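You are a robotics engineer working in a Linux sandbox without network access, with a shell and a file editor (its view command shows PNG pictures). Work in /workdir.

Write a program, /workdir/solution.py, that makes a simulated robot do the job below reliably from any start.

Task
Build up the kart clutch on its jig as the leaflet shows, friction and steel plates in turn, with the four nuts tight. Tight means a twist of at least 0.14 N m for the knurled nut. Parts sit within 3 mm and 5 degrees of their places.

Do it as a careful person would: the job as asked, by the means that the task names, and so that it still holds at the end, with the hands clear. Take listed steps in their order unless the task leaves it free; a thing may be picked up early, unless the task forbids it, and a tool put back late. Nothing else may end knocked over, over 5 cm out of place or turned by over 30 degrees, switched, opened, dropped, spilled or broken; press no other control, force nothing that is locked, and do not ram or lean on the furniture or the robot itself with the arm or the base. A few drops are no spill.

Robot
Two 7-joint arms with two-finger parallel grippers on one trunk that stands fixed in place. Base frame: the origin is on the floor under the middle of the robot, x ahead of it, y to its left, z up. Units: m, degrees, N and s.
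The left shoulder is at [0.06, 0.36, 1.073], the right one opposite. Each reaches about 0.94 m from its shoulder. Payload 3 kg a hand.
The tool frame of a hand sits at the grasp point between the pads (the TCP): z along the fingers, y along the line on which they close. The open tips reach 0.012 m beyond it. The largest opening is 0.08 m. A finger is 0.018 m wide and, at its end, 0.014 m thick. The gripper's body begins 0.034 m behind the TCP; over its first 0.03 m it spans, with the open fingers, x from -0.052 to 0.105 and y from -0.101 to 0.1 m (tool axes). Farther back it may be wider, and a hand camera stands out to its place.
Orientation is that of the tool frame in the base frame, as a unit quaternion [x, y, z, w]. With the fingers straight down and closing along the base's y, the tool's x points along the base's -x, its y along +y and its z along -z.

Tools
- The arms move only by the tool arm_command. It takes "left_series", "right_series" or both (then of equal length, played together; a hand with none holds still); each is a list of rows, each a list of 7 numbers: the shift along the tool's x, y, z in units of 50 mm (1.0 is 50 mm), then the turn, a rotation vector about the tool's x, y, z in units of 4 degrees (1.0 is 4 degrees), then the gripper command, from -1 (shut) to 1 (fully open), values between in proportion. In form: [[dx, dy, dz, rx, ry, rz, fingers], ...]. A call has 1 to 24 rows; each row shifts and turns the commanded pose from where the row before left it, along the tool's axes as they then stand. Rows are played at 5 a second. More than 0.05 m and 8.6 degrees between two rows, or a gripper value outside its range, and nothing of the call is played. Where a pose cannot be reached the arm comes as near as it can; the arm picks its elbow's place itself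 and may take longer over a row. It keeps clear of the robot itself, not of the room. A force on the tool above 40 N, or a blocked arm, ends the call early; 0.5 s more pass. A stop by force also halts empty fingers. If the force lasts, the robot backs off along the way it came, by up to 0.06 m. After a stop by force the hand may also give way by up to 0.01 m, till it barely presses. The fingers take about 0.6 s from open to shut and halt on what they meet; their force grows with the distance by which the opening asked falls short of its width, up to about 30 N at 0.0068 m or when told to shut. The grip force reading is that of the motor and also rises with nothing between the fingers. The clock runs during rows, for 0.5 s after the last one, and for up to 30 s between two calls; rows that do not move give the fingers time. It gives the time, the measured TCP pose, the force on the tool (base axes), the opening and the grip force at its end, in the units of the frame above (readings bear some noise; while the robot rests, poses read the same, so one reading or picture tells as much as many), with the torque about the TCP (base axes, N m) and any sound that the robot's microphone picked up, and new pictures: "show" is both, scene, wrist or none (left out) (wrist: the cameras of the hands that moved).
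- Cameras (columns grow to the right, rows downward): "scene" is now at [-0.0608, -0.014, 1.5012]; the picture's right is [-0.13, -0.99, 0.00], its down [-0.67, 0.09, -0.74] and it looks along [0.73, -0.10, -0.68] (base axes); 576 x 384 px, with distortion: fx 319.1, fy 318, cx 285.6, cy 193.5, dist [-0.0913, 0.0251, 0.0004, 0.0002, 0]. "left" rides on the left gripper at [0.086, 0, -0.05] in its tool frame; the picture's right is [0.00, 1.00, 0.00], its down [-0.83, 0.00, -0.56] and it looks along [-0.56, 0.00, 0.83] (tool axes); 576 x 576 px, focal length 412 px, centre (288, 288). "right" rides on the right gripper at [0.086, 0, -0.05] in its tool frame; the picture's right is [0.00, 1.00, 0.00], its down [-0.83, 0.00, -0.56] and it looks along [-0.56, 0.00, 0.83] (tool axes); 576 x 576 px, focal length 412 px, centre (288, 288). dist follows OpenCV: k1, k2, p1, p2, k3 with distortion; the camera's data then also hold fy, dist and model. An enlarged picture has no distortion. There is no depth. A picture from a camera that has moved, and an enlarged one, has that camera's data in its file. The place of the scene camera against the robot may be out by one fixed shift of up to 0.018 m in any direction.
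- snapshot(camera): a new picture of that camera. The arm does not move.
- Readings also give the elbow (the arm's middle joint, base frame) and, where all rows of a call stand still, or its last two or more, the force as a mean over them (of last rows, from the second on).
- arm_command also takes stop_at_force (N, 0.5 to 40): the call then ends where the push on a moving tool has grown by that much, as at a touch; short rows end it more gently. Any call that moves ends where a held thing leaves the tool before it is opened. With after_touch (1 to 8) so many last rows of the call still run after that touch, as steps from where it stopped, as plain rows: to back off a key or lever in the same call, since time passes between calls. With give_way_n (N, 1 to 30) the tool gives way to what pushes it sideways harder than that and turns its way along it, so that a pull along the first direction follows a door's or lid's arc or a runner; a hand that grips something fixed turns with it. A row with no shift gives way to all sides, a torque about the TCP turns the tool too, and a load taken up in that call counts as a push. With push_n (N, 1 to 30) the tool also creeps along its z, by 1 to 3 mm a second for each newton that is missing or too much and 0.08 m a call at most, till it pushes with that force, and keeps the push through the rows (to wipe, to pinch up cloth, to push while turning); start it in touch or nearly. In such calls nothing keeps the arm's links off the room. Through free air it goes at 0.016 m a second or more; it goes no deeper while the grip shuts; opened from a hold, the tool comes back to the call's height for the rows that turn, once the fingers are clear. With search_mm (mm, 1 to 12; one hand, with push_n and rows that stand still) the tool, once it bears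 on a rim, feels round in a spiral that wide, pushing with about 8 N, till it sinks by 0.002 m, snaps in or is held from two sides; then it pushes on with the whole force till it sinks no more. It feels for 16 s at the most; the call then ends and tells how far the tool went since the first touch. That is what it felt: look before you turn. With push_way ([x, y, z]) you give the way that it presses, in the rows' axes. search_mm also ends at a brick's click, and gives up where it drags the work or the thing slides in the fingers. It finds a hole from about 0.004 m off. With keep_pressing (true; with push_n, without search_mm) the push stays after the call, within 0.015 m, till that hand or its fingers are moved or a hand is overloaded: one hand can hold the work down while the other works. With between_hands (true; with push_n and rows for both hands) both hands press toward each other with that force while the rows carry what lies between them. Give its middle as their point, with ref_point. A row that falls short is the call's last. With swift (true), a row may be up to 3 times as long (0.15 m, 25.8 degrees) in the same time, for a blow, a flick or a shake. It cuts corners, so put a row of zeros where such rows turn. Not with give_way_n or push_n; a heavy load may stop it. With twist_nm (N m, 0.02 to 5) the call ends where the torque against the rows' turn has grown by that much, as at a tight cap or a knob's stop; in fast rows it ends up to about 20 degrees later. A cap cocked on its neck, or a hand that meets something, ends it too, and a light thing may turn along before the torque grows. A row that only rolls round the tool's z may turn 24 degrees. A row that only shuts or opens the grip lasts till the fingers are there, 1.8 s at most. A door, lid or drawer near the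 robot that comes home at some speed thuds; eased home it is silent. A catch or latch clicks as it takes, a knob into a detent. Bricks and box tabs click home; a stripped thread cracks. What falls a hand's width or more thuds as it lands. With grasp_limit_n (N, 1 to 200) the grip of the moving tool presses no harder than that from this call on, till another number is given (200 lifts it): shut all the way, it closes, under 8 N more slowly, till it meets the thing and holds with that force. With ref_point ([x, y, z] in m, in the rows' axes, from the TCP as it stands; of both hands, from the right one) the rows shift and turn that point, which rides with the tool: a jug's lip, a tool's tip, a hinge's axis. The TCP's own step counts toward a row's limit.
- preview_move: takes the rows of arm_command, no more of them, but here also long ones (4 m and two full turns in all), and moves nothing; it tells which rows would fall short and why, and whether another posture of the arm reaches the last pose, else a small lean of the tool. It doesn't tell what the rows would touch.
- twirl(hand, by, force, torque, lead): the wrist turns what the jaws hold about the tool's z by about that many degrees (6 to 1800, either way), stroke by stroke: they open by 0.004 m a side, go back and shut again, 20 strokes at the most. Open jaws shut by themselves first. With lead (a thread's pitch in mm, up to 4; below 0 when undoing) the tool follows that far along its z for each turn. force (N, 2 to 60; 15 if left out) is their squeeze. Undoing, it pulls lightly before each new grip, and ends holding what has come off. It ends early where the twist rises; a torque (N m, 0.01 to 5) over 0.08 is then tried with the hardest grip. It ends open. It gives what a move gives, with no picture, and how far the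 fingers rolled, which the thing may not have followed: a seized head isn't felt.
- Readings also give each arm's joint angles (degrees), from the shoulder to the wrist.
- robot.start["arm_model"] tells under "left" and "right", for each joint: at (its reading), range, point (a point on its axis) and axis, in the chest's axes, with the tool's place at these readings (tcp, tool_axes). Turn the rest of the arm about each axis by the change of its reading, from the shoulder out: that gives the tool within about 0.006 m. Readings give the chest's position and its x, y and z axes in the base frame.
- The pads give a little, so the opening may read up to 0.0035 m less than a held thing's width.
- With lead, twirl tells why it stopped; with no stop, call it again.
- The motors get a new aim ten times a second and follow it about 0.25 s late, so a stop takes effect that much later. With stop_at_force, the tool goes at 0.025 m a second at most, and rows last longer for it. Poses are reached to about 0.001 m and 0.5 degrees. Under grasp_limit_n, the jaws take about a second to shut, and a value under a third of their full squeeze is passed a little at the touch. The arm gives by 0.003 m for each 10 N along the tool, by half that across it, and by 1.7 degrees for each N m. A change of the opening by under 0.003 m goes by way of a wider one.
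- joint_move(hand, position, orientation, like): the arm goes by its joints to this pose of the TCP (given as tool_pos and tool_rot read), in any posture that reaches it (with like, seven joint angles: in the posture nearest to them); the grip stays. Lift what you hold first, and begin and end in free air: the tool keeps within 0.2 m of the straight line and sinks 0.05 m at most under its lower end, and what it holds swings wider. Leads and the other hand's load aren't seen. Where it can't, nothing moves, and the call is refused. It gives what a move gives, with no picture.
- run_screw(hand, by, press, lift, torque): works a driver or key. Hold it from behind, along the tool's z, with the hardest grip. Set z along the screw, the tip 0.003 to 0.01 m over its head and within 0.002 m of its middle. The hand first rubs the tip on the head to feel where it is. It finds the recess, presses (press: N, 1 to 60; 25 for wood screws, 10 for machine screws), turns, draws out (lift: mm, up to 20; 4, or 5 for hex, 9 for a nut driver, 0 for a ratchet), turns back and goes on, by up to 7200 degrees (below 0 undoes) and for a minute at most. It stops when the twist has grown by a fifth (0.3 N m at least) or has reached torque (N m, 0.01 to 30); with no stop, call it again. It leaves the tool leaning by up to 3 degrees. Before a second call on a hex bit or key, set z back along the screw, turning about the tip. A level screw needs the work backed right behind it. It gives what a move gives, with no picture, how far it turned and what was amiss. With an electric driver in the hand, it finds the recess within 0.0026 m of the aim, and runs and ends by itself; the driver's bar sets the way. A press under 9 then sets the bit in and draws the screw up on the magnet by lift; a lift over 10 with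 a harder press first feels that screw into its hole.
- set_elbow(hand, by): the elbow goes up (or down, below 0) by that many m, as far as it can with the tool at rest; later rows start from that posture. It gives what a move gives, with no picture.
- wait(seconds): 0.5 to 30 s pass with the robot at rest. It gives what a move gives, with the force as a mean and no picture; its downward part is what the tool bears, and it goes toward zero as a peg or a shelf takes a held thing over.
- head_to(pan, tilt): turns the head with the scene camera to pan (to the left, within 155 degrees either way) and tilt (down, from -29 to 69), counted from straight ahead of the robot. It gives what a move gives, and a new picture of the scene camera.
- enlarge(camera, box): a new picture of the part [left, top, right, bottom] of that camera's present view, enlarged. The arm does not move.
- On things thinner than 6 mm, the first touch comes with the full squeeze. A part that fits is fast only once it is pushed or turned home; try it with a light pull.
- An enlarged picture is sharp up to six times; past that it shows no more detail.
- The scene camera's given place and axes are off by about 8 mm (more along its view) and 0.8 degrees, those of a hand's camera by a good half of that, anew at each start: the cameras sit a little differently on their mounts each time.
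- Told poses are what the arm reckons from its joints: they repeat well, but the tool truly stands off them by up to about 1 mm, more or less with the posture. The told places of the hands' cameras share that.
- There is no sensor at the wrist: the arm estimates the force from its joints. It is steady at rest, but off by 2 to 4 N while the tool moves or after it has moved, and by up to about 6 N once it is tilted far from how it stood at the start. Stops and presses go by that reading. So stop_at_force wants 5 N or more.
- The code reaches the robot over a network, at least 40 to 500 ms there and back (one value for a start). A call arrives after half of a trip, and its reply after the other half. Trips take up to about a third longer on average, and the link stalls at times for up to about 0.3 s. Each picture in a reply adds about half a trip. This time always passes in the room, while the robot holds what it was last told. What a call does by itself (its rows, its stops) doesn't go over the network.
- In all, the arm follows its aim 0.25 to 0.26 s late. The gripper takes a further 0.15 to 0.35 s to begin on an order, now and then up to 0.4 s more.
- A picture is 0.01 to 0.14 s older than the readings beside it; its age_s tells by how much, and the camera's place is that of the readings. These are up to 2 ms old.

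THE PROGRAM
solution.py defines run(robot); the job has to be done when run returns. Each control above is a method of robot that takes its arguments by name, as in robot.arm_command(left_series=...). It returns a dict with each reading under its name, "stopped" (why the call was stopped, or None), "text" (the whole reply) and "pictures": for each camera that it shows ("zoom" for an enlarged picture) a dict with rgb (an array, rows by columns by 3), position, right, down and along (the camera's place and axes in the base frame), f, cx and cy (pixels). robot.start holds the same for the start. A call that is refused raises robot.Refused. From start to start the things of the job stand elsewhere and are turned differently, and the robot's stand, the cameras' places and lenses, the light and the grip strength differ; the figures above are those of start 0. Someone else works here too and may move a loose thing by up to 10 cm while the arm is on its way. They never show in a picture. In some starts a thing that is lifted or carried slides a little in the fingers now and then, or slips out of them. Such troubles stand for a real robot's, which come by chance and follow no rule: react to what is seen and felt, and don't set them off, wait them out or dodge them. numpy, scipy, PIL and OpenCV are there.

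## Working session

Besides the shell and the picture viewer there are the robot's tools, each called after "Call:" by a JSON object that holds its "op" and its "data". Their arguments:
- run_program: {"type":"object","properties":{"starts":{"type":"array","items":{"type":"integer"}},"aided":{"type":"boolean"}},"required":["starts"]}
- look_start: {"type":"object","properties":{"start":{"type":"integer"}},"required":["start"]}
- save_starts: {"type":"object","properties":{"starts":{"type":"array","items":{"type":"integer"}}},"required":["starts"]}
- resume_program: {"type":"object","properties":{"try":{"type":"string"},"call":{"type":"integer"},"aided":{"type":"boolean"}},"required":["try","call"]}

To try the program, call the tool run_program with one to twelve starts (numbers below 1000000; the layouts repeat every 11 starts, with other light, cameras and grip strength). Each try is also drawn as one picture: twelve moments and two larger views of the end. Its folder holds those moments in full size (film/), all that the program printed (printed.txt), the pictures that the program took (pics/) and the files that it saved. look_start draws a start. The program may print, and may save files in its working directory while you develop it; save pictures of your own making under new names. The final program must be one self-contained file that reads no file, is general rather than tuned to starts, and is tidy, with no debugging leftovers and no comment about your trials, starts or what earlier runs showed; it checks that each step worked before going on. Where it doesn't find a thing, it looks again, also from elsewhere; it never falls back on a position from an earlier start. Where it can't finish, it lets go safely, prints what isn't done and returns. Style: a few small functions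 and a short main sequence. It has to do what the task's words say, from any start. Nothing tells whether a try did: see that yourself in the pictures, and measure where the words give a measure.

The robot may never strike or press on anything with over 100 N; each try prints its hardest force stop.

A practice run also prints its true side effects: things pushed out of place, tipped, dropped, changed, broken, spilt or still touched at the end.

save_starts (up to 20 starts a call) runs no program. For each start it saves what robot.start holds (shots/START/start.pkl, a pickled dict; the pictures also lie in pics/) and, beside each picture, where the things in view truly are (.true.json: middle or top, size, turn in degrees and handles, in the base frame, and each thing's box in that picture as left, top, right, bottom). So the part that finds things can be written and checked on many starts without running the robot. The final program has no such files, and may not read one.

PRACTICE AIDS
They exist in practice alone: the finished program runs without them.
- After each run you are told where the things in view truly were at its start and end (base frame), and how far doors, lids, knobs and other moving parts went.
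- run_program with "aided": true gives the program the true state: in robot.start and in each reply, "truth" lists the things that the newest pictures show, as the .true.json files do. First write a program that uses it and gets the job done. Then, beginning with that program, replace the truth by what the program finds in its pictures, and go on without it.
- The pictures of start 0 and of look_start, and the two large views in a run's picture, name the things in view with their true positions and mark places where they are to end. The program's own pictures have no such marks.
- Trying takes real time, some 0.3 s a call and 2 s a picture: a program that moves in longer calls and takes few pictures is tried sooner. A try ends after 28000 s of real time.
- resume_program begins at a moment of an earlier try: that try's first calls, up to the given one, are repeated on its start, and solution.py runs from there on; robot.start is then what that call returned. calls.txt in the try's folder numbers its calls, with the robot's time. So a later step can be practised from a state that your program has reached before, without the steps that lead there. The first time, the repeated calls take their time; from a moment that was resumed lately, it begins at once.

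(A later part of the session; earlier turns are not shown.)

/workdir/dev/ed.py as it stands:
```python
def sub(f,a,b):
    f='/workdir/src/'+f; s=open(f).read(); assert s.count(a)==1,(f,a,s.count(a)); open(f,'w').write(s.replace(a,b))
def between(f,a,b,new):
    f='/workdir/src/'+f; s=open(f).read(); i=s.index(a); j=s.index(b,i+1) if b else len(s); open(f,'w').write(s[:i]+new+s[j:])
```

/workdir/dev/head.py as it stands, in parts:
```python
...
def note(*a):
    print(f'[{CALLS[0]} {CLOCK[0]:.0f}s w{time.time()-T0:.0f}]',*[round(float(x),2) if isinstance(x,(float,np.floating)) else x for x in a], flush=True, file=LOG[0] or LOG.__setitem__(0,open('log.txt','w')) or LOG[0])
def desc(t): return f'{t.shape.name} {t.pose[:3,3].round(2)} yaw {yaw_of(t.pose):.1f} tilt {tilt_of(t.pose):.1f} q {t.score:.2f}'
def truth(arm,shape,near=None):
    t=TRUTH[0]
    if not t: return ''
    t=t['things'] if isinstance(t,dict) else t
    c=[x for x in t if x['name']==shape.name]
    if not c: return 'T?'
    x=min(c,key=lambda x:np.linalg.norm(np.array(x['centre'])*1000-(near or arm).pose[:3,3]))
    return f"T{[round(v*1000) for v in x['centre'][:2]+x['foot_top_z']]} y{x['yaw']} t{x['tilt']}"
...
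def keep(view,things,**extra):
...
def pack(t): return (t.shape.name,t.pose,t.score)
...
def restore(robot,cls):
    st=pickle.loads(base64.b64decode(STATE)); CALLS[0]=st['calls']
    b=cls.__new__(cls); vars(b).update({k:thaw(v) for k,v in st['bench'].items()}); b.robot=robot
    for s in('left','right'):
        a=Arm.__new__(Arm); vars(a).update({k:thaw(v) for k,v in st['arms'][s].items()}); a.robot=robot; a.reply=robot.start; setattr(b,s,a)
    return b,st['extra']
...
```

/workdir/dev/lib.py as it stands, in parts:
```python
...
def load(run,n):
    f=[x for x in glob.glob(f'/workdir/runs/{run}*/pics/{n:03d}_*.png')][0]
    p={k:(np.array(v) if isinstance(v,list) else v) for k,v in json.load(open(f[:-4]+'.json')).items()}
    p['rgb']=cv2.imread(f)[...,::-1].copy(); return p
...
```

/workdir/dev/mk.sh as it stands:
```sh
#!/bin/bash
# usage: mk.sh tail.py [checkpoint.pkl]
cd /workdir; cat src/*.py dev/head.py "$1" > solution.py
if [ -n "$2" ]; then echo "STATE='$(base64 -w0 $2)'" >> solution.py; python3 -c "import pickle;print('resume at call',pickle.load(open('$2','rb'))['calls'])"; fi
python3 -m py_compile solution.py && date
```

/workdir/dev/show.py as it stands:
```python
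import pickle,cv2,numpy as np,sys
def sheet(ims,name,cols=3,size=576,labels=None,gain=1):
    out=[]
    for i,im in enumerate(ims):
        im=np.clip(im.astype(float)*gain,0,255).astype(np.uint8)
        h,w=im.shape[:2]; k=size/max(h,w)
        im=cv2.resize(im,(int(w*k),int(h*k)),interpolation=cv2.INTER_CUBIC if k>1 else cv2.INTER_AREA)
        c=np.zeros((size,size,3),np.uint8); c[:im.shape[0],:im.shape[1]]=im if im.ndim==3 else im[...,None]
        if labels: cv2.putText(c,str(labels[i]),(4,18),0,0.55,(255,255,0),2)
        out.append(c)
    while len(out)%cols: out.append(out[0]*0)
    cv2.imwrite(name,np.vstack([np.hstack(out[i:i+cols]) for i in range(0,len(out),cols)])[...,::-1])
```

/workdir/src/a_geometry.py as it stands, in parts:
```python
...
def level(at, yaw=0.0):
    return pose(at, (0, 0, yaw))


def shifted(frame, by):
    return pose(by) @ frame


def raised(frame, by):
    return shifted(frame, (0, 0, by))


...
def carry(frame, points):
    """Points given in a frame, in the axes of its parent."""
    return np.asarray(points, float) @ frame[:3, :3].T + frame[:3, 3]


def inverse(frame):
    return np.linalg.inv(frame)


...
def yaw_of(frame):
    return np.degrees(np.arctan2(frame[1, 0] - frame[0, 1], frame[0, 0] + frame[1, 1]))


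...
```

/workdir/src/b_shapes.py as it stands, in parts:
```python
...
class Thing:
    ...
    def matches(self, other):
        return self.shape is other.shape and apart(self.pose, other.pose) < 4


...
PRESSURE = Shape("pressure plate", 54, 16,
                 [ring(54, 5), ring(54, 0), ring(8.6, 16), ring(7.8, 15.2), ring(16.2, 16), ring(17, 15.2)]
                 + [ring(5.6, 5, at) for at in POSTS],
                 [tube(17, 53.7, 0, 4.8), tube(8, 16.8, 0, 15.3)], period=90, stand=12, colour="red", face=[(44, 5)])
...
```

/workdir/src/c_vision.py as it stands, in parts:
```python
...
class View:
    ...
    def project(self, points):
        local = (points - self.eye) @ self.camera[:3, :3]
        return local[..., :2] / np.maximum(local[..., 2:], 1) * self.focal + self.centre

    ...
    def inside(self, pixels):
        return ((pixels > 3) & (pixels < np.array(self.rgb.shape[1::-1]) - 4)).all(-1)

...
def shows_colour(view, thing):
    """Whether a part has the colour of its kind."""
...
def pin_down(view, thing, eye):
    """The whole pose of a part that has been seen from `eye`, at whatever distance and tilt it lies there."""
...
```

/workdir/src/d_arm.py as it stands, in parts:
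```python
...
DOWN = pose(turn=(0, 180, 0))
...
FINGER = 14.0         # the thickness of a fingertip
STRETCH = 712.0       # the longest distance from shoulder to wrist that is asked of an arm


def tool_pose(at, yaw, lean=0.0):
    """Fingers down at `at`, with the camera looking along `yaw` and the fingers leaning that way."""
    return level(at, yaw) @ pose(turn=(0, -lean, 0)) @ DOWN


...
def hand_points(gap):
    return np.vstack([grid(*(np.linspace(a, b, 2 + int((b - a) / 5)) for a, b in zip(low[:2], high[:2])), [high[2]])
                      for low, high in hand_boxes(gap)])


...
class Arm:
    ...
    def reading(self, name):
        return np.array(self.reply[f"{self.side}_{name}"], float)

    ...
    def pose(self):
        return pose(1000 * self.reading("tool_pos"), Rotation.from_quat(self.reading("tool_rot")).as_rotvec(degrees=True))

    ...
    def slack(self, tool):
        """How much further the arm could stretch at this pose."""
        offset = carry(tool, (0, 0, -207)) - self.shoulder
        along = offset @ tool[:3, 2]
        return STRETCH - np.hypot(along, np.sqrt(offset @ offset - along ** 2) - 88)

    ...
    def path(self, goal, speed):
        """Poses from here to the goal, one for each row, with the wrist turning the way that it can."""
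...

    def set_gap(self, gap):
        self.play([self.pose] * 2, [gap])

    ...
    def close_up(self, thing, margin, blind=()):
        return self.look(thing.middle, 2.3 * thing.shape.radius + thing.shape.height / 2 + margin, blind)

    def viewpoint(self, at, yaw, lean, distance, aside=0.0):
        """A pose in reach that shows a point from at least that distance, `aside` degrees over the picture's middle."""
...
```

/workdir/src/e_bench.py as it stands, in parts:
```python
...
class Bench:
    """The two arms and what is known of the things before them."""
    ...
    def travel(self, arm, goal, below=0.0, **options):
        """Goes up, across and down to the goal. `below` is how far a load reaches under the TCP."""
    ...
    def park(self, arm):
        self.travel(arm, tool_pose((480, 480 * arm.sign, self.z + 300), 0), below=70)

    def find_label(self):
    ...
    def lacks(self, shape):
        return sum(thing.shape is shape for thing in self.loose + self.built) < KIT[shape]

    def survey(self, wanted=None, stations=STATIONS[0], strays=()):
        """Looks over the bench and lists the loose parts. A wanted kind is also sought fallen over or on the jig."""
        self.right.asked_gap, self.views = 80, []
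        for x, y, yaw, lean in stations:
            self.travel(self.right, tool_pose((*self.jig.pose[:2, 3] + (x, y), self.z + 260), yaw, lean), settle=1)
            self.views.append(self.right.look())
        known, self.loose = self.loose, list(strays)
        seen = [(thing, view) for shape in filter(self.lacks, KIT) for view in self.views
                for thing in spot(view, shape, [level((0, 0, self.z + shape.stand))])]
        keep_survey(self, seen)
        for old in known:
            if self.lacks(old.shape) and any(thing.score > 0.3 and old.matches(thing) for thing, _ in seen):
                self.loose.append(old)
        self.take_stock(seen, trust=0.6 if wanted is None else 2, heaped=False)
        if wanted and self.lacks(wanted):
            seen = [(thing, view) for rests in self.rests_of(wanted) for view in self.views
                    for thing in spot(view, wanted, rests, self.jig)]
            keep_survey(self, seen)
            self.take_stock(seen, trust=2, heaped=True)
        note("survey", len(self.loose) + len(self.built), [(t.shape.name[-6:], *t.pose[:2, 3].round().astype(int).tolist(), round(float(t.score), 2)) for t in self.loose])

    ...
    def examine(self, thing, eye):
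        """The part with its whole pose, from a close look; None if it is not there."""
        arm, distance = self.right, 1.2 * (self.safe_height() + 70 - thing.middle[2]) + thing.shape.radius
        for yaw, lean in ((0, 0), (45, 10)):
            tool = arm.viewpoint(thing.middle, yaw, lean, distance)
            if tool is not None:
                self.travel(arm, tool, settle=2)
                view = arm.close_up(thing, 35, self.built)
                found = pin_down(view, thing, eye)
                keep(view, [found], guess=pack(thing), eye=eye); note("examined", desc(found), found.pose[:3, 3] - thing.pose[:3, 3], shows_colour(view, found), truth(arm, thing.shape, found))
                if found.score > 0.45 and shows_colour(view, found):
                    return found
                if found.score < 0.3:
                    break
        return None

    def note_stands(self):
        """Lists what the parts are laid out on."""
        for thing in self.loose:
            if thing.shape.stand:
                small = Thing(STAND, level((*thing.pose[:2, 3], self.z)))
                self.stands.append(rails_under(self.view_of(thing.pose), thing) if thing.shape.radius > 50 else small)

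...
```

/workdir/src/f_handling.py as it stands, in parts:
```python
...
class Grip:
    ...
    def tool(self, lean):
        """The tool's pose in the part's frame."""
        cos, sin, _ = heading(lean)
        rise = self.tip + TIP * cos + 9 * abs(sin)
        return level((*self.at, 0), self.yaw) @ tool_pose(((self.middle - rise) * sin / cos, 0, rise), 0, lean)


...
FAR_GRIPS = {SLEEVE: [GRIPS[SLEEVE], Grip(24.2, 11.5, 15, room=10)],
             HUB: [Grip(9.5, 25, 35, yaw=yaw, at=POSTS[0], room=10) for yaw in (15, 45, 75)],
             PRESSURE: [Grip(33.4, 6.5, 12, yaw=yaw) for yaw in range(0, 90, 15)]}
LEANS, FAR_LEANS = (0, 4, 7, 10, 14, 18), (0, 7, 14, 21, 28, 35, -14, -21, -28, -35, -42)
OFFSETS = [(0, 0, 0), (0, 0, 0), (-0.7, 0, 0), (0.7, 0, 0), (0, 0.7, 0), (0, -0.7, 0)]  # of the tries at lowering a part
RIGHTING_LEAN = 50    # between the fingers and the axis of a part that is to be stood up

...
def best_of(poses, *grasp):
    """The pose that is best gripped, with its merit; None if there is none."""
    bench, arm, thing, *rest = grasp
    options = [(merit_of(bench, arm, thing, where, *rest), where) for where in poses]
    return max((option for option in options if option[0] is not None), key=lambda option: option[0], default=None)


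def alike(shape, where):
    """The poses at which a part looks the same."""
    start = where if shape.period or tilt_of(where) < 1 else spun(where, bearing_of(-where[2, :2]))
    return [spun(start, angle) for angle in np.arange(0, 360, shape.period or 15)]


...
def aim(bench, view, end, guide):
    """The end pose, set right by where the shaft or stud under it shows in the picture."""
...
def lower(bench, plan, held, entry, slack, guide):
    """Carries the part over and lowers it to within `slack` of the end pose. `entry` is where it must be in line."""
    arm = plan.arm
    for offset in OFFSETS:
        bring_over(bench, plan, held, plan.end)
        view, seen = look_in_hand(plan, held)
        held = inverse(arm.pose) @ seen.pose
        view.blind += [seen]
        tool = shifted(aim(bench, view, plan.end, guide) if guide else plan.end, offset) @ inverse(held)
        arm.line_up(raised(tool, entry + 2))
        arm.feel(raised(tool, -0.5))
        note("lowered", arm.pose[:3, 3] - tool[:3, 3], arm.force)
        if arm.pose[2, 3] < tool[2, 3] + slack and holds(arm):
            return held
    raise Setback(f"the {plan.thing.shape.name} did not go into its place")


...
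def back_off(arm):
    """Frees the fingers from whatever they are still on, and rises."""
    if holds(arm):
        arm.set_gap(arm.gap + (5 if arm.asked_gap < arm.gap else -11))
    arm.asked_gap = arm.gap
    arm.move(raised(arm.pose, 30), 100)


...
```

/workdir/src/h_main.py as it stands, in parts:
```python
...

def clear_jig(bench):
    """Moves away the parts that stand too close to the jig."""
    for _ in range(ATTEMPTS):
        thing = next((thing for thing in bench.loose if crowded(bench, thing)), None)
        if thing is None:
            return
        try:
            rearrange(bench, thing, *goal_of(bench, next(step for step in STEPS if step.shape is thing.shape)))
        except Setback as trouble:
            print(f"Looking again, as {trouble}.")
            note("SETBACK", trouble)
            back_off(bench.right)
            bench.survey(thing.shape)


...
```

```bash
cd /workdir && grep -l 'pressure plate left' runs/*/printed.txt runs/*/log.txt | while read f; do echo $f $(grep -h -A1 'PICK pressure plate left' $f | head -2 | cut -c1-150 | tr '\n' ' '); done; cat > tmp/t.py <<'EOF'
exec(open('/workdir/dev/lib.py').read())
STATE=base64.b64encode(open('runs/023_start11/ck_11.pkl','rb').read())
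class R: pass
r=R(); r.start=pickle.load(open('shots/0/start.pkl','rb'))
b,_=restore(r,Bench)
t=[x for x in b.loose if x.shape is PRESSURE][0]; print(desc(t))
for arm in (b.left,b.right):
  for lean in (14,18,21,24,26,28,30,32,35,-21,-28,-35,-42):
    o=[]
    for g in FAR_GRIPS[PRESSURE]:
        k=best_of(alike(PRESSURE,t.pose),b,arm,t,g,lean)
        if k: tool=k[1]@g.tool(lean); o.append(f'{yaw_of(tool@DOWN):.0f}:{k[0]:.1f}/sl{arm.slack(tool):.0f}')
    sl=max(arm.slack(w@g.tool(lean)) for g in FAR_GRIPS[PRESSURE] for w in alike(PRESSURE,t.pose))
    g=FAR_GRIPS[PRESSURE][0]; h=hand_points(45); p=carry(raised(t.pose@g.tool(lean),2),h)
    print(arm.side,lean,o,'maxslack',round(sl),'body',(p[h[:,2]<-25,2].min()-b.z).round(1))
EOF
python3 tmp/t.py
```

```text
runs/014_start0/printed.txt
runs/019_start3/printed.txt [261 556s w689] PICK pressure plate left lean 21 merit 20.41 yaws -21 -22 [264 562s w695] hover pressure plate [845.65 79.45 751.22] yaw -81.3 tilt 0.0 q 0.52 [ 3.17 -2.19 0. ] T[843, 80, 752, 768] y-82.0 t0
runs/020_start12/printed.txt [257 553s w1043] PICK pressure plate left lean 28 merit 18.21 yaws -27 -20 [260 559s w1051] hover pressure plate [850.56 27.17 752.3 ] yaw -87.9 tilt 0.0 q 0.68 [-0.61 -0.36 -0. ] T[851, 28, 752, 768] y-88.0 t0
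runs/020_start13/printed.txt [266 521s w1019] PICK pressure plate left lean 28 merit 16.54 yaws -22 -38 [269 528s w1028] hover pressure plate [859.3 20.12 753.11] yaw -82.9 tilt 0.0 q 0.62 [ 0.18 1.37 -0. ] T[859, 18, 752, 768] y-83.0 t0
runs/020_start14/printed.txt [259 599s w1095] PICK pressure plate left lean 21 merit 20.41 yaws -22 -22 [262 606s w1103] hover pressure plate [842.56 78.36 752.11] yaw -81.3 tilt 0.0 q 0.62 [-0.07 -2.61 0. ] T[843, 80, 752, 768] y-82.0 t0
runs/020_start19/printed.txt [233 525s w1050] PICK pressure plate left lean 21 merit 20.01 yaws -32 -28 [236 531s w1057] hover pressure plate [820.81 6.78 752.58] yaw -92.0 tilt 0.0 q 0.66 [-1.09 -0.21 -0. ] T[822, 7, 752, 768] y-92.0 t0
runs/020_start20/printed.txt [250 561s w1052] PICK pressure plate left lean 28 merit 15.75 yaws -17 -30 [253 568s w1063] hover pressure plate [861.02 11.07 752.48] yaw -77.8 tilt 0.0 q 0.63 [ 0.7 0.11 -0. ] T[861, 11, 752, 768] y-78.0 t0
runs/020_start24/printed.txt [265 538s w1033] PICK pressure plate left lean 28 merit 16.59 yaws -22 -36 [268 544s w1041] hover pressure plate [860.01 19.8 751.9 ] yaw -82.9 tilt 0.0 q 0.66 [ 0.8 -0.47 -0. ] T[859, 19, 752, 768] y-83.0 t0
runs/023_start11/log.txt [306 618s w769] PICK pressure plate left lean -35 merit 12.97 yaws 162 56 tilt 0.0 [308 626s w775] TEXT arm_command les: [163.7, -98.0, -88.2, 66.7, -117.7, 60.9, -133.3] | left_elbow: [0.384, 0.3689, 1.032] | left hand out of reach,
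runs/023_start17/log.txt [298 539s w668] PICK pressure plate left lean 28 merit 18.36 yaws -31 -36 tilt 0.0 [301 545s w674] hover pressure plate [843.09 16.45 752.52] yaw -89.9 tilt 0.0 q 0.66 [-1.42 0.99 -0. ] T[842, 17, 752, 768] y-90.0 t0
runs/023_start19/log.txt [275 578s w712] PICK pressure plate left lean 21 merit 19.95 yaws -32 -28 tilt 0.0 [278 584s w718] hover pressure plate [821.5 6.42 751.68] yaw -92.1 tilt 0.0 q 0.70 [-0.68 -0.74 0. ] T[822, 7, 752, 768] y-92.0 t0
runs/023_start20/log.txt [290 599s w701] PICK pressure plate left lean -35 merit 14.04 yaws 162 60 tilt 0.0 [294 609s w709] hover pressure plate [859.93 10.18 751.61] yaw 102.8 tilt 0.0 q 0.71 [-1.18 -0.65 0. ] T[861, 11, 752, 768] y-78.0 t0
pressure plate [861.14  -5.6  750.57] yaw 101.6 tilt 0.0 q 0.73
left 14 [] maxslack -41 body 42.8
left 18 [] maxslack -30 body 35.5
left 21 [] maxslack -23 body 29.9
left 24 [] maxslack -16 body 24.3
left 26 [] maxslack -11 body 20.5
left 28 [] maxslack -7 body 16.8
left 30 [] maxslack -3 body 13.0
left 32 [] maxslack 0 body 9.3
left 35 [] maxslack 5 body 3.7
left -21 [] maxslack -23 body 46.7
left -28 [] maxslack -7 body 39.4
left -35 ['147:8.1/sl4', '162:8.3/sl5', '177:4.2/sl0'] maxslack 5 body 31.9
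left -42 ['147:9.5/sl12', '162:9.6/sl13', '177:5.7/sl9'] maxslack 13 body 24.2
right 14 [] maxslack -37 body 42.8
right 18 [] maxslack -26 body 35.5
right 21 [] maxslack -18 body 29.9
right 24 [] maxslack -11 body 24.3
right 26 [] maxslack -6 body 20.5
right 28 [] maxslack -2 body 16.8
right 30 [] maxslack 1 body 13.0
right 32 [] maxslack 5 body 9.3
right 35 [] maxslack 9 body 3.7
right -21 [] maxslack -18 body 46.7
right -28 [] maxslack -2 body 39.4
right -35 ['177:4.4/sl1'] maxslack 9 body 31.9
right -42 ['177:5.9/sl10'] maxslack 17 body 24.2
```

```bash
cd /workdir && cat > dev/t_post.py <<'EOF'

def run(robot):
    b=Bench(robot)
    def J(a,tag): print(tag,a.side,a.pose[:3,3].round(),a.reading('joint angles'),(a.reading('elbow')*1000).round())
    def go(a,goal,tag):
        try: b.travel(a,goal)
        except Setback as e: print('   SETBACK',e)
        J(a,tag)
    L,R=b.left,b.right
    J(L,'start'); J(R,'start')
    b.park(R); J(R,'park'); b.park(L); J(L,'park')
    for rep in range(2):
        go(L,tool_pose((670,195,880),-5),'fric'); go(L,tool_pose((658,36,880),-4),'rail'); b.park(L); J(L,'park')
        go(L,tool_pose((830,150,880),12,7),'fric'); go(L,tool_pose((658,36,880),-4,7),'rail'); b.park(L); J(L,'park')
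        go(L,tool_pose((861,-6,850),162,-35),'press'); b.park(L); J(L,'park')
        go(L,tool_pose((850,10,850),-25,28),'press+'); b.park(L); J(L,'park')
    for rep in range(2):
        go(R,tool_pose((630,-470,1000),0),'st'); go(R,tool_pose((630,130,1000),0),'st')
        go(R,tool_pose((600,-280,860),0),'nut'); go(R,tool_pose((855,-151,880),15,12),'stud'); go(R,tool_pose((855,-151,880),60,12),'stud'); b.park(R); J(R,'park')
EOF
dev/mk.sh dev/t_post.py
```

```text
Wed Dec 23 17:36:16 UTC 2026
```

Call:
{"op": "run_program", "data": {"starts": [11], "aided": true}}

```text
start 11: the program ran to its end; ended at 124 s after 42 calls; force stops 0; side effects: none; picture: runs/024_start11/film.png
truly, at the start (base frame, m): bronze sleeve middle [0.738, -0.082, 0.749], turned -93.0 degrees; clutch basket middle [0.856, -0.331, 0.763], turned -112.0 degrees; thrust washer middle [0.723, -0.242, 0.75], turned -93.0 degrees; clutch hub middle [0.95, -0.494, 0.77], turned -79.0 degrees; friction plate middle [0.658, 0.036, 0.754], turned -95.0 degrees; steel plate middle [0.688, -0.361, 0.753], turned -80.0 degrees; friction plate middle [0.672, 0.195, 0.754], turned -95.0 degrees; steel plate middle [0.715, -0.519, 0.753], turned -80.0 degrees; friction plate middle [0.83, 0.15, 0.754], turned -78.0 degrees; pusher middle [0.724, -0.129, 0.758], turned -91.0 degrees; release bearing middle [0.717, -0.178, 0.744], turned -101.0 degrees; pressure plate middle [0.862, -0.006, 0.76], turned -78.0 degrees; clutch spring middle [0.667, -0.059, 0.754], turned -96.0 degrees; clutch spring middle [0.68, -0.131, 0.754], turned -96.0 degrees; clutch spring middle [0.655, -0.198, 0.754], turned -80.0 degrees; clutch spring middle [0.656, -0.252, 0.754], turned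 -100.0 degrees
truly, at the end (base frame, m): bronze sleeve middle [0.738, -0.082, 0.749], turned -93.0 degrees; clutch basket middle [0.856, -0.331, 0.763], turned -112.0 degrees; thrust washer middle [0.723, -0.242, 0.75], turned -93.0 degrees; clutch hub middle [0.95, -0.494, 0.77], turned -79.0 degrees; friction plate middle [0.658, 0.036, 0.754], turned -95.0 degrees; steel plate middle [0.688, -0.361, 0.753], turned -80.0 degrees; friction plate middle [0.672, 0.195, 0.754], turned -95.0 degrees; steel plate middle [0.715, -0.519, 0.753], turned -80.0 degrees; friction plate middle [0.83, 0.15, 0.754], turned -78.0 degrees; pusher middle [0.724, -0.129, 0.758], turned -91.0 degrees; release bearing middle [0.717, -0.178, 0.744], turned -101.0 degrees; pressure plate middle [0.862, -0.006, 0.76], turned -78.0 degrees; clutch spring middle [0.667, -0.059, 0.754], turned -96.0 degrees; clutch spring middle [0.68, -0.131, 0.754], turned -96.0 degrees; clutch spring middle [0.655, -0.198, 0.754], turned -80.0 degrees; clutch spring middle [0.656, -0.252, 0.754], turned -100.0 degrees
482.  480. 1040.] [ 11.5 -18.5 -26.6 141.4  -9.6  55.7  -8.4] [  38.  402. 1396.]
press left [860.  -7. 847.] [  24.    68.7    1.1   54.5  -11.8   22.8 -164.9] [ 356.  227. 1111.]
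park left [ 478.  479. 1038.] [ 11.7 -19.1 -26.8 142.3  -9.9  55.3  -7.9] [  34.  403. 1396.]
press+ left [847.  10. 846.] [28.7 65.6 -7.6 57.8 12.3 29.7 -7.3] [ 347.  215. 1129.]
park left [ 480.  481. 1039.] [ 12.9 -19.2 -28.1 142.  -10.4  55.3  -8.1] [  34.  406. 1395.]
fric left [670. 196. 877.] [ 26.3  29.2 -11.9 108.6   7.9  43.3   5. ] [ 269.  276. 1309.]
rail left [658.  36. 881.] [ 37.   36.  -10.   96.    8.1  48.7  19.6] [ 269.  220. 1281.]
park left [ 479.  480. 1040.] [ 15.9 -20.  -30.8 141.9 -12.   55.9  -6.8] [  32.  412. 1394.]
fric left [831. 152. 878.] [ 25.7  58.7 -17.   59.2  12.6  58.   23.4] [ 351.  247. 1170.]
rail left [658.  36. 880.] [ 41.5  34.  -13.8 102.6   7.4  37.6  21. ] [ 255.  214. 1290.]
park left [ 481.  481. 1041.] [ 20.1 -20.4 -34.7 141.2 -13.7  56.7  -5.6] [  32.  420. 1393.]
press left [863.  -4. 850.] [  27.    68.9   -4.4   54.1   -3.2   22.6 -168.5] [ 352.  218. 1110.]
park left [ 481.  481. 1039.] [ 21.2 -20.7 -36.  141.5 -14.2  56.2  -4.9] [  32.  423. 1392.]
press+ left [846.   8. 846.] [ 32.8  66.6 -14.7  56.9  22.5  31.2 -11.7] [ 342.  203. 1125.]
park left [ 479.  479. 1038.] [ 22.8 -21.5 -37.3 142.  -15.3  56.2  -3.9] [  29.  427. 1391.]
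st right [ 629. -471. 1000.] [ -0.7   9.9 -10.6 116.9   2.3  53.4 -12.6] [ 194. -377. 1370.]
st right [632. 129. 999.] [35.7 43.1  7.7 65.5 -5.7 71.9 43.2] [ 277. -190. 1248.]
nut right [ 600. -278.  858.] [  7.9  19.3   0.6 128.   -0.6  32.7   9.1] [ 240. -334. 1344.]
stud right [ 855. -152.  881.] [12.4 58.7  3.8 58.5 -3.8 50.8  1.2] [ 364. -287. 1167.]
stud right [ 855. -151.  879.] [  5.5  64.1  15.4  49.5  -5.8  59.3 -45.8] [ 375. -308. 1139.]
park right [ 483. -480. 1041.] [-17.7 -16.3   1.7 141.1   0.8  55.6 -16.9] [  51. -355. 1399.]
st right [ 629. -472. 1000.] [-15.1   9.6   4.1 117.2  -1.1  53.  -10.2] [ 191. -389. 1371.]
st right [ 633.  130. 1000.] [ 29.2  44.   17.9  65.4 -13.   72.4  46.5] [ 288. -203. 1246.]
nut right [ 600. -279.  860.] [ -4.7  19.5  12.8 128.2  -7.6  32.8  13.9] [ 242. -357. 1344.]
stud right [ 854. -150.  879.] [  7.7  59.9  12.4  57.4 -13.2  52.    4.8] [ 369. -300. 1162.]
stud right [ 855. -152.  880.] [  1.6  65.4  23.6  49.3 -14.2  60.  -43.5] [ 378. -318. 1136.]
park right [ 479. -478. 1040.] [-30.5 -17.7  14.3 142.1   5.2  55.3 -19.7] [  53. -332. 1398.]
```

```bash
cd /workdir && python3 - <<'EOF'
import sys; sys.path.insert(0,'dev')
from ed import *
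sub('d_arm.py','''asked of an arm
''','''asked of an arm
PARKED = [-16, -17, 0, 141, 0, 56, -16]  # joint angles
''')
sub('d_arm.py','''    def set_gap(self, gap):''','''    def take_posture(self, angles):
        """Brings the joints near to these angles, with the tool where it is."""
        self.reply = self.robot.joint_move(hand=self.side, position=self.reading("tool_pos").tolist(),
                                           orientation=self.reading("tool_rot").tolist(), like=angles)

    def set_gap(self, gap):''')
sub('e_bench.py','''        self.travel(arm, tool_pose((480, 480 * arm.sign, self.z + 300), 0), below=70)
''','''        """Takes an arm out of the way and undoes the drift of its joints toward their limits."""
        self.travel(arm, tool_pose((480, 480 * arm.sign, self.z + 300), 0), below=70)
        arm.take_posture(PARKED)
''')
between('e_bench.py','''        for yaw, lean in ((0, 0), (45, 10)):''','    def note_stands','''        tools = [arm.viewpoint(thing.middle, yaw, lean, distance) for yaw, lean in ((0, 0), (45, 10), (0, 15), (0, 30))]
        for tool in [tool for tool in tools if tool is not None][:2]:
            self.travel(arm, tool, settle=2)
            view = arm.close_up(thing, 35, self.built)
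            found = pin_down(view, thing, eye)
            keep(view, [found], guess=pack(thing), eye=eye); note("examined", desc(found), found.pose[:3, 3] - thing.pose[:3, 3], shows_colour(view, found), truth(arm, thing.shape, found))
            if found.score > 0.45 and shows_colour(view, found):
                return found
            if found.score < 0.3:
                break
        return None

''')
sub('e_bench.py','''            if self.lacks(old.shape) and any(thing.score > 0.3 and old.matches(thing) for thing, _ in seen):
''','''            unseen = not any(view.inside(view.project(old.middle)) for view in self.views)
            if self.lacks(old.shape) and (unseen or any(thing.score > 0.3 and old.matches(thing) for thing, _ in seen)):
''')
EOF
sed -i 's/^    L,R=b.left,b.right/    L,R=b.left,b.right; print(robot.joint_move(hand="left",position=robot.start["left_tool_pos"],orientation=robot.start["left_tool_rot"])["text"][-600:])/' dev/t_post.py; dev/mk.sh dev/t_post.py
```

```text
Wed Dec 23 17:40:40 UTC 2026
```

Call:
{"op": "run_program", "data": {"starts": [11], "aided": true}}

```text
start 11: the program ran to its end; ended at 139 s after 55 calls; force stops 0; side effects: none; picture: runs/025_start11/film.png
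truly, at the start (base frame, m): bronze sleeve middle [0.738, -0.082, 0.749], turned -93.0 degrees; clutch basket middle [0.856, -0.331, 0.763], turned -112.0 degrees; thrust washer middle [0.723, -0.242, 0.75], turned -93.0 degrees; clutch hub middle [0.95, -0.494, 0.77], turned -79.0 degrees; friction plate middle [0.658, 0.036, 0.754], turned -95.0 degrees; steel plate middle [0.688, -0.361, 0.753], turned -80.0 degrees; friction plate middle [0.672, 0.195, 0.754], turned -95.0 degrees; steel plate middle [0.715, -0.519, 0.753], turned -80.0 degrees; friction plate middle [0.83, 0.15, 0.754], turned -78.0 degrees; pusher middle [0.724, -0.129, 0.758], turned -91.0 degrees; release bearing middle [0.717, -0.178, 0.744], turned -101.0 degrees; pressure plate middle [0.862, -0.006, 0.76], turned -78.0 degrees; clutch spring middle [0.667, -0.059, 0.754], turned -96.0 degrees; clutch spring middle [0.68, -0.131, 0.754], turned -96.0 degrees; clutch spring middle [0.655, -0.198, 0.754], turned -80.0 degrees; clutch spring middle [0.656, -0.252, 0.754], turned -100.0 degrees
truly, at the end (base frame, m): bronze sleeve middle [0.738, -0.082, 0.749], turned -93.0 degrees; clutch basket middle [0.856, -0.331, 0.763], turned -112.0 degrees; thrust washer middle [0.723, -0.242, 0.75], turned -93.0 degrees; clutch hub middle [0.95, -0.494, 0.77], turned -79.0 degrees; friction plate middle [0.658, 0.036, 0.754], turned -95.0 degrees; steel plate middle [0.688, -0.361, 0.753], turned -80.0 degrees; friction plate middle [0.672, 0.195, 0.754], turned -95.0 degrees; steel plate middle [0.715, -0.519, 0.753], turned -80.0 degrees; friction plate middle [0.83, 0.15, 0.754], turned -78.0 degrees; pusher middle [0.724, -0.129, 0.758], turned -91.0 degrees; release bearing middle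 [0.717, -0.178, 0.744], turned -101.0 degrees; pressure plate middle [0.862, -0.006, 0.76], turned -78.0 degrees; clutch spring middle [0.667, -0.059, 0.754], turned -96.0 degrees; clutch spring middle [0.68, -0.131, 0.754], turned -96.0 degrees; clutch spring middle [0.655, -0.198, 0.754], turned -80.0 degrees; clutch spring middle [0.656, -0.252, 0.754], turned -100.0 degrees
4.2 -16.8  -1.7 141.5  -0.6  55.4 -15.6] [  47.  359. 1399.]
press left [860.  -6. 850.] [  15.3   70.    16.2   53.3  -34.5   25.1 -154.8] [ 367.  252. 1107.]
park left [ 479.  479. 1041.] [-17.7 -17.3   1.8 142.    0.4  55.3 -16. ] [  47.  353. 1399.]
press+ left [850.  11. 851.] [ 18.9  65.4   8.   57.5 -10.8  29.7   3.8] [ 360.  245. 1130.]
park left [ 481.  482. 1040.] [-16.5 -16.3   0.4 141.3   0.2  55.5 -16.5] [  51.  357. 1399.]
fric left [670. 196. 880.] [  3.5  28.9  12.3 108.8  -8.9  43.3  16. ] [ 282.  329. 1311.]
rail left [658.  36. 881.] [ 16.8  36.4  13.6  96.  -10.6  48.9  30.6] [ 296.  269. 1280.]
park left [ 479.  481. 1037.] [-15.9 -16.9  -0.2 142.3   0.3  54.7 -16.3] [  47.  357. 1399.]
fric left [830. 151. 881.] [ 11.7  56.8   6.9  60.4 -10.9  57.3  33. ] [ 361.  287. 1178.]
rail left [658.  36. 880.] [ 16.5  33.9  13.5 102.4 -16.5  38.7  35.3] [ 287.  273. 1290.]
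park left [ 480.  480. 1041.] [-13.8 -16.9  -2.1 141.7  -0.8  55.3 -15.2] [  47.  360. 1399.]
press left [860.  -6. 852.] [  15.5   69.8   15.8   53.5  -34.3   25.2 -154.6] [ 366.  252. 1108.]
park left [ 480.  480. 1040.] [-17.4 -16.9   1.4 141.8   0.7  55.1 -16.4] [  48.  354. 1399.]
press+ left [851.  11. 850.] [ 19.1  65.7   7.7  57.3 -10.5  29.4   3.5] [ 360.  244. 1129.]
park left [ 480.  481. 1040.] [-15.8 -16.9  -0.1 141.8  -0.1  55.1 -15.9] [  48.  357. 1399.]
st right [ 629. -470. 1001.] [-12.7   9.6   1.8 117.   -0.4  53.4 -10.8] [ 192. -387. 1371.]
st right [ 631.  130. 1000.] [ 30.1  43.5  16.4  65.9 -11.8  72.2  45.8] [ 286. -202. 1248.]
nut right [ 600. -279.  859.] [ -3.   19.5  11.2 128.2  -6.8  32.9  13.3] [ 242. -353. 1344.]
stud right [ 855. -152.  880.] [  8.3  59.7  11.2  57.5 -11.8  51.9   4.7] [ 368. -299. 1162.]
stud right [ 855. -151.  881.] [  2.   64.8  22.6  49.8 -13.   59.7 -43.8] [ 377. -317. 1138.]
park right [ 480. -480. 1038.] [-17.6 -16.9   1.5 142.3   0.9  54.5 -16.9] [  48. -354. 1399.]
st right [ 629. -471. 1000.] [-14.9   9.6   3.9 117.2  -0.5  53.  -10.4] [ 191. -389. 1371.]
st right [629. 129. 999.] [ 29.1  43.3  17.9  66.7 -12.5  72.   46.1] [ 287. -204. 1249.]
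nut right [ 600. -280.  862.] [ -4.1  19.2  12.1 128.1  -7.5  33.5  13.7] [ 241. -356. 1345.]
stud right [ 855. -151.  881.] [  7.9  59.7  12.   57.6 -12.7  51.9   4.9] [ 368. -300. 1163.]
stud right [ 855. -151.  880.] [  1.6  64.9  23.3  50.2 -13.9  59.2 -43.4] [ 377. -319. 1139.]
park right [ 481. -480. 1040.] [-15.3 -16.7  -0.4 141.6  -0.4  55.1 -15.4] [  49. -357. 1399.]
```

```bash
cd /workdir && python3 - <<'EOF'
import sys; sys.path.insert(0,'dev')
from ed import *
sub('f_handling.py','OFFSETS = [(0, 0, 0), (0, 0, 0), (-0.7, 0, 0), (0.7, 0, 0), (0, 0.7, 0), (0, -0.7, 0)]  # of the tries at lowering a part\n',
'OFFSETS = [(0, 0), (0, 0), (-0.7, 0), (0.7, 0), (0, 0.7), (0, -0.7), (-1.4, 0), (1.4, 0)]  # ahead and aside, for each try\n')
sub('f_handling.py','''    for offset in OFFSETS:
''','''    for ahead, aside in OFFSETS:
''')
sub('f_handling.py','''        tool = shifted(aim(bench, view, plan.end, guide) if guide else plan.end, offset) @ inverse(held)
''','''        offset = carry(level((0, 0, 0), yaw_of(arm.pose @ DOWN)), (ahead, aside, 0))
        tool = shifted(aim(bench, view, plan.end, guide) if guide else plan.end, offset) @ inverse(held)
''')
sub('h_main.py','''            print(f"Looking again, as {trouble}.")
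            note("SETBACK", trouble)
            back_off(bench.right)
            bench.survey(thing.shape)
''','''            stand_back(bench, trouble)
            bench.survey(thing.shape)
''')
sub('h_main.py','''            print(f"Looking again, as {trouble}.")
            note("SETBACK", trouble)
            back_off(bench.right)
''','''            stand_back(bench, trouble)
''')
sub('h_main.py','''def clear_jig(bench):''','''def stand_back(bench, trouble):
    print(f"Looking again, as {trouble}.")
    note("SETBACK", trouble)
    back_off(bench.right)
    bench.park(bench.right)


def clear_jig(bench):''')
EOF
grep -E 'left the tool|slipped' runs/0[12]*/printed.txt runs/023*/log.txt | cut -c1-170; for s in 11 15 17 18 19 20; do grep -h 'CK' runs/023_start$s/log.txt | awk '{printf "%s:%s ", $NF, substr($1,2)}'; echo; done
```

```text
runs/015_start0/printed.txt:[547 902s w1059] carried 0.0 [-1.  -0.8  0.6] stopped in row 1 (right hand): the held thing left the tool; the commanded pose is now the measu
runs/019_start1/printed.txt:the friction plate slipped out of the fingers; looking again
runs/020_start11/printed.txt:Looking again, as the right arm was stopped in row 2 (right hand): the held thing left the tool; the commanded pose is now the measured one.
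runs/020_start14/printed.txt:Looking again, as the left arm was stopped in row 5 (left hand): the held thing left the tool; the commanded pose is now the measured one.
runs/020_start15/printed.txt:Looking again, as the right arm was stopped in row 1 (right hand): the held thing left the tool; the commanded pose is now the measured one.
runs/020_start15/printed.txt:Looking again, as the right arm was stopped in row 4 (right hand): the held thing left the tool; the commanded pose is now the measured one.
runs/020_start15/printed.txt:Looking again, as the right arm was stopped in row 2 (right hand): the held thing left the tool; the commanded pose is now the measured one.
runs/020_start18/printed.txt:Looking again, as the right arm was stopped in row 1 (right hand): the held thing left the tool; the commanded pose is now the measured one.
runs/020_start18/printed.txt:Looking again, as the right arm was stopped in row 4 (right hand): the held thing left the tool; the commanded pose is now the measured one.
runs/023_start18/printed.txt:Looking again, as the right arm was stopped in row 3 (right hand): the held thing left the tool; the commanded pose is now the measured one.
runs/023_start18/log.txt:[580 982s w1714] SETBACK the right arm was stopped in row 3 (right hand): the held thing left the tool; the commanded pose is now the measured on
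0:79 0.0:79 1:93 0.0:93 2:107 0.0:107 3:122 0.0:122 0.0:137 4:152 0.0:152 5:169 0.0:169 6:187 0.0:189 0.0:205 7:222 0.0:222 8:238 0.0:240 0.0:256 9:271 0.0:271 10:289 0.0:289 11:304 0.0:306 short:311 0.0:329 short:334 0.0:351 short:356 0.0:374 short:379 0.0:397 short:402 0.0:420 short:425 0.0:441 short:446 0.0:463 short:468 
0:87 0.0:87 1:103 0.0:103 2:117 0.0:117 3:134 0.0:134 4:148 0.0:148 5:165 0.0:165 6:183 0.0:185 0.0:201 7:216 0.0:216 8:235 
2.26:79 0:94 0.0:94 1:109 0.0:109 2:123 0.0:123 3:138 0.0:138 4:154 0.0:154 5:171 0.0:171 6:187 0.0:187 7:203 0.0:203 8:223 0.0:225 0.0:247 9:262 0.0:262 10:278 0.0:278 11:296 0.0:298 0.0:314 12:329 0.0:329 13:344 0.0:344 14:359 0.0:359 15:374 0.0:374 16:391 0.0:391 17:458 0.0:458 18:496 2.22:496 19:556 2.39:556 20:599 
0.0:79 0:92 0.0:92 1:107 0.0:107 2:121 0.0:121 3:136 0.0:136 4:150 0.0:150 5:165 0.0:165 6:183 0.0:185 0.0:201 7:221 0.0:221 8:237 0.0:239 0.0:255 9:273 0.0:273 10:289 0.0:289 11:308 0.0:308 0.0:325 12:341 0.0:341 13:356 0.0:356 14:371 0.0:371 15:386 0.0:386 16:403 0.0:403 17:477 3.04:477 place:523 3.0:537 one:580 2.09:594 18:637 2.71:637 19:693 2.56:693 20:731 
0:79 0.0:79 1:97 0.0:97 2:115 0.0:115 3:132 0.0:132 4:146 0.0:146 5:161 0.0:161 6:177 0.0:177 7:193 0.0:193 8:209 0.0:211 0.0:227 9:242 0.0:242 10:258 0.0:258 11:273 0.0:275 0.0:295 12:312 0.0:312 13:329 0.0:329 14:344 0.0:344 15:361 0.0:361 16:378 0.0:378 17:456 0.0:456 18:499 0.0:499 19:563 2.52:563 20:601 
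0.0:79 0:94 0.0:94 1:109 0.0:109 2:123 0.0:123 3:138 0.0:138 4:157 0.0:157 5:172 0.0:172 6:188 0.0:188 7:204 0.0:204 8:220 0.0:222 0.0:238 9:253 0.0:253 10:269 0.0:269 11:288 0.0:290 0.0:308 12:323 0.0:323 13:338 0.0:338 14:353 0.0:353 15:368 0.0:368 16:385 0.0:385 place:427 0.0:441 17:510 3.12:510 18:572 2.38:572 19:632 0.0:632 20:674 
```

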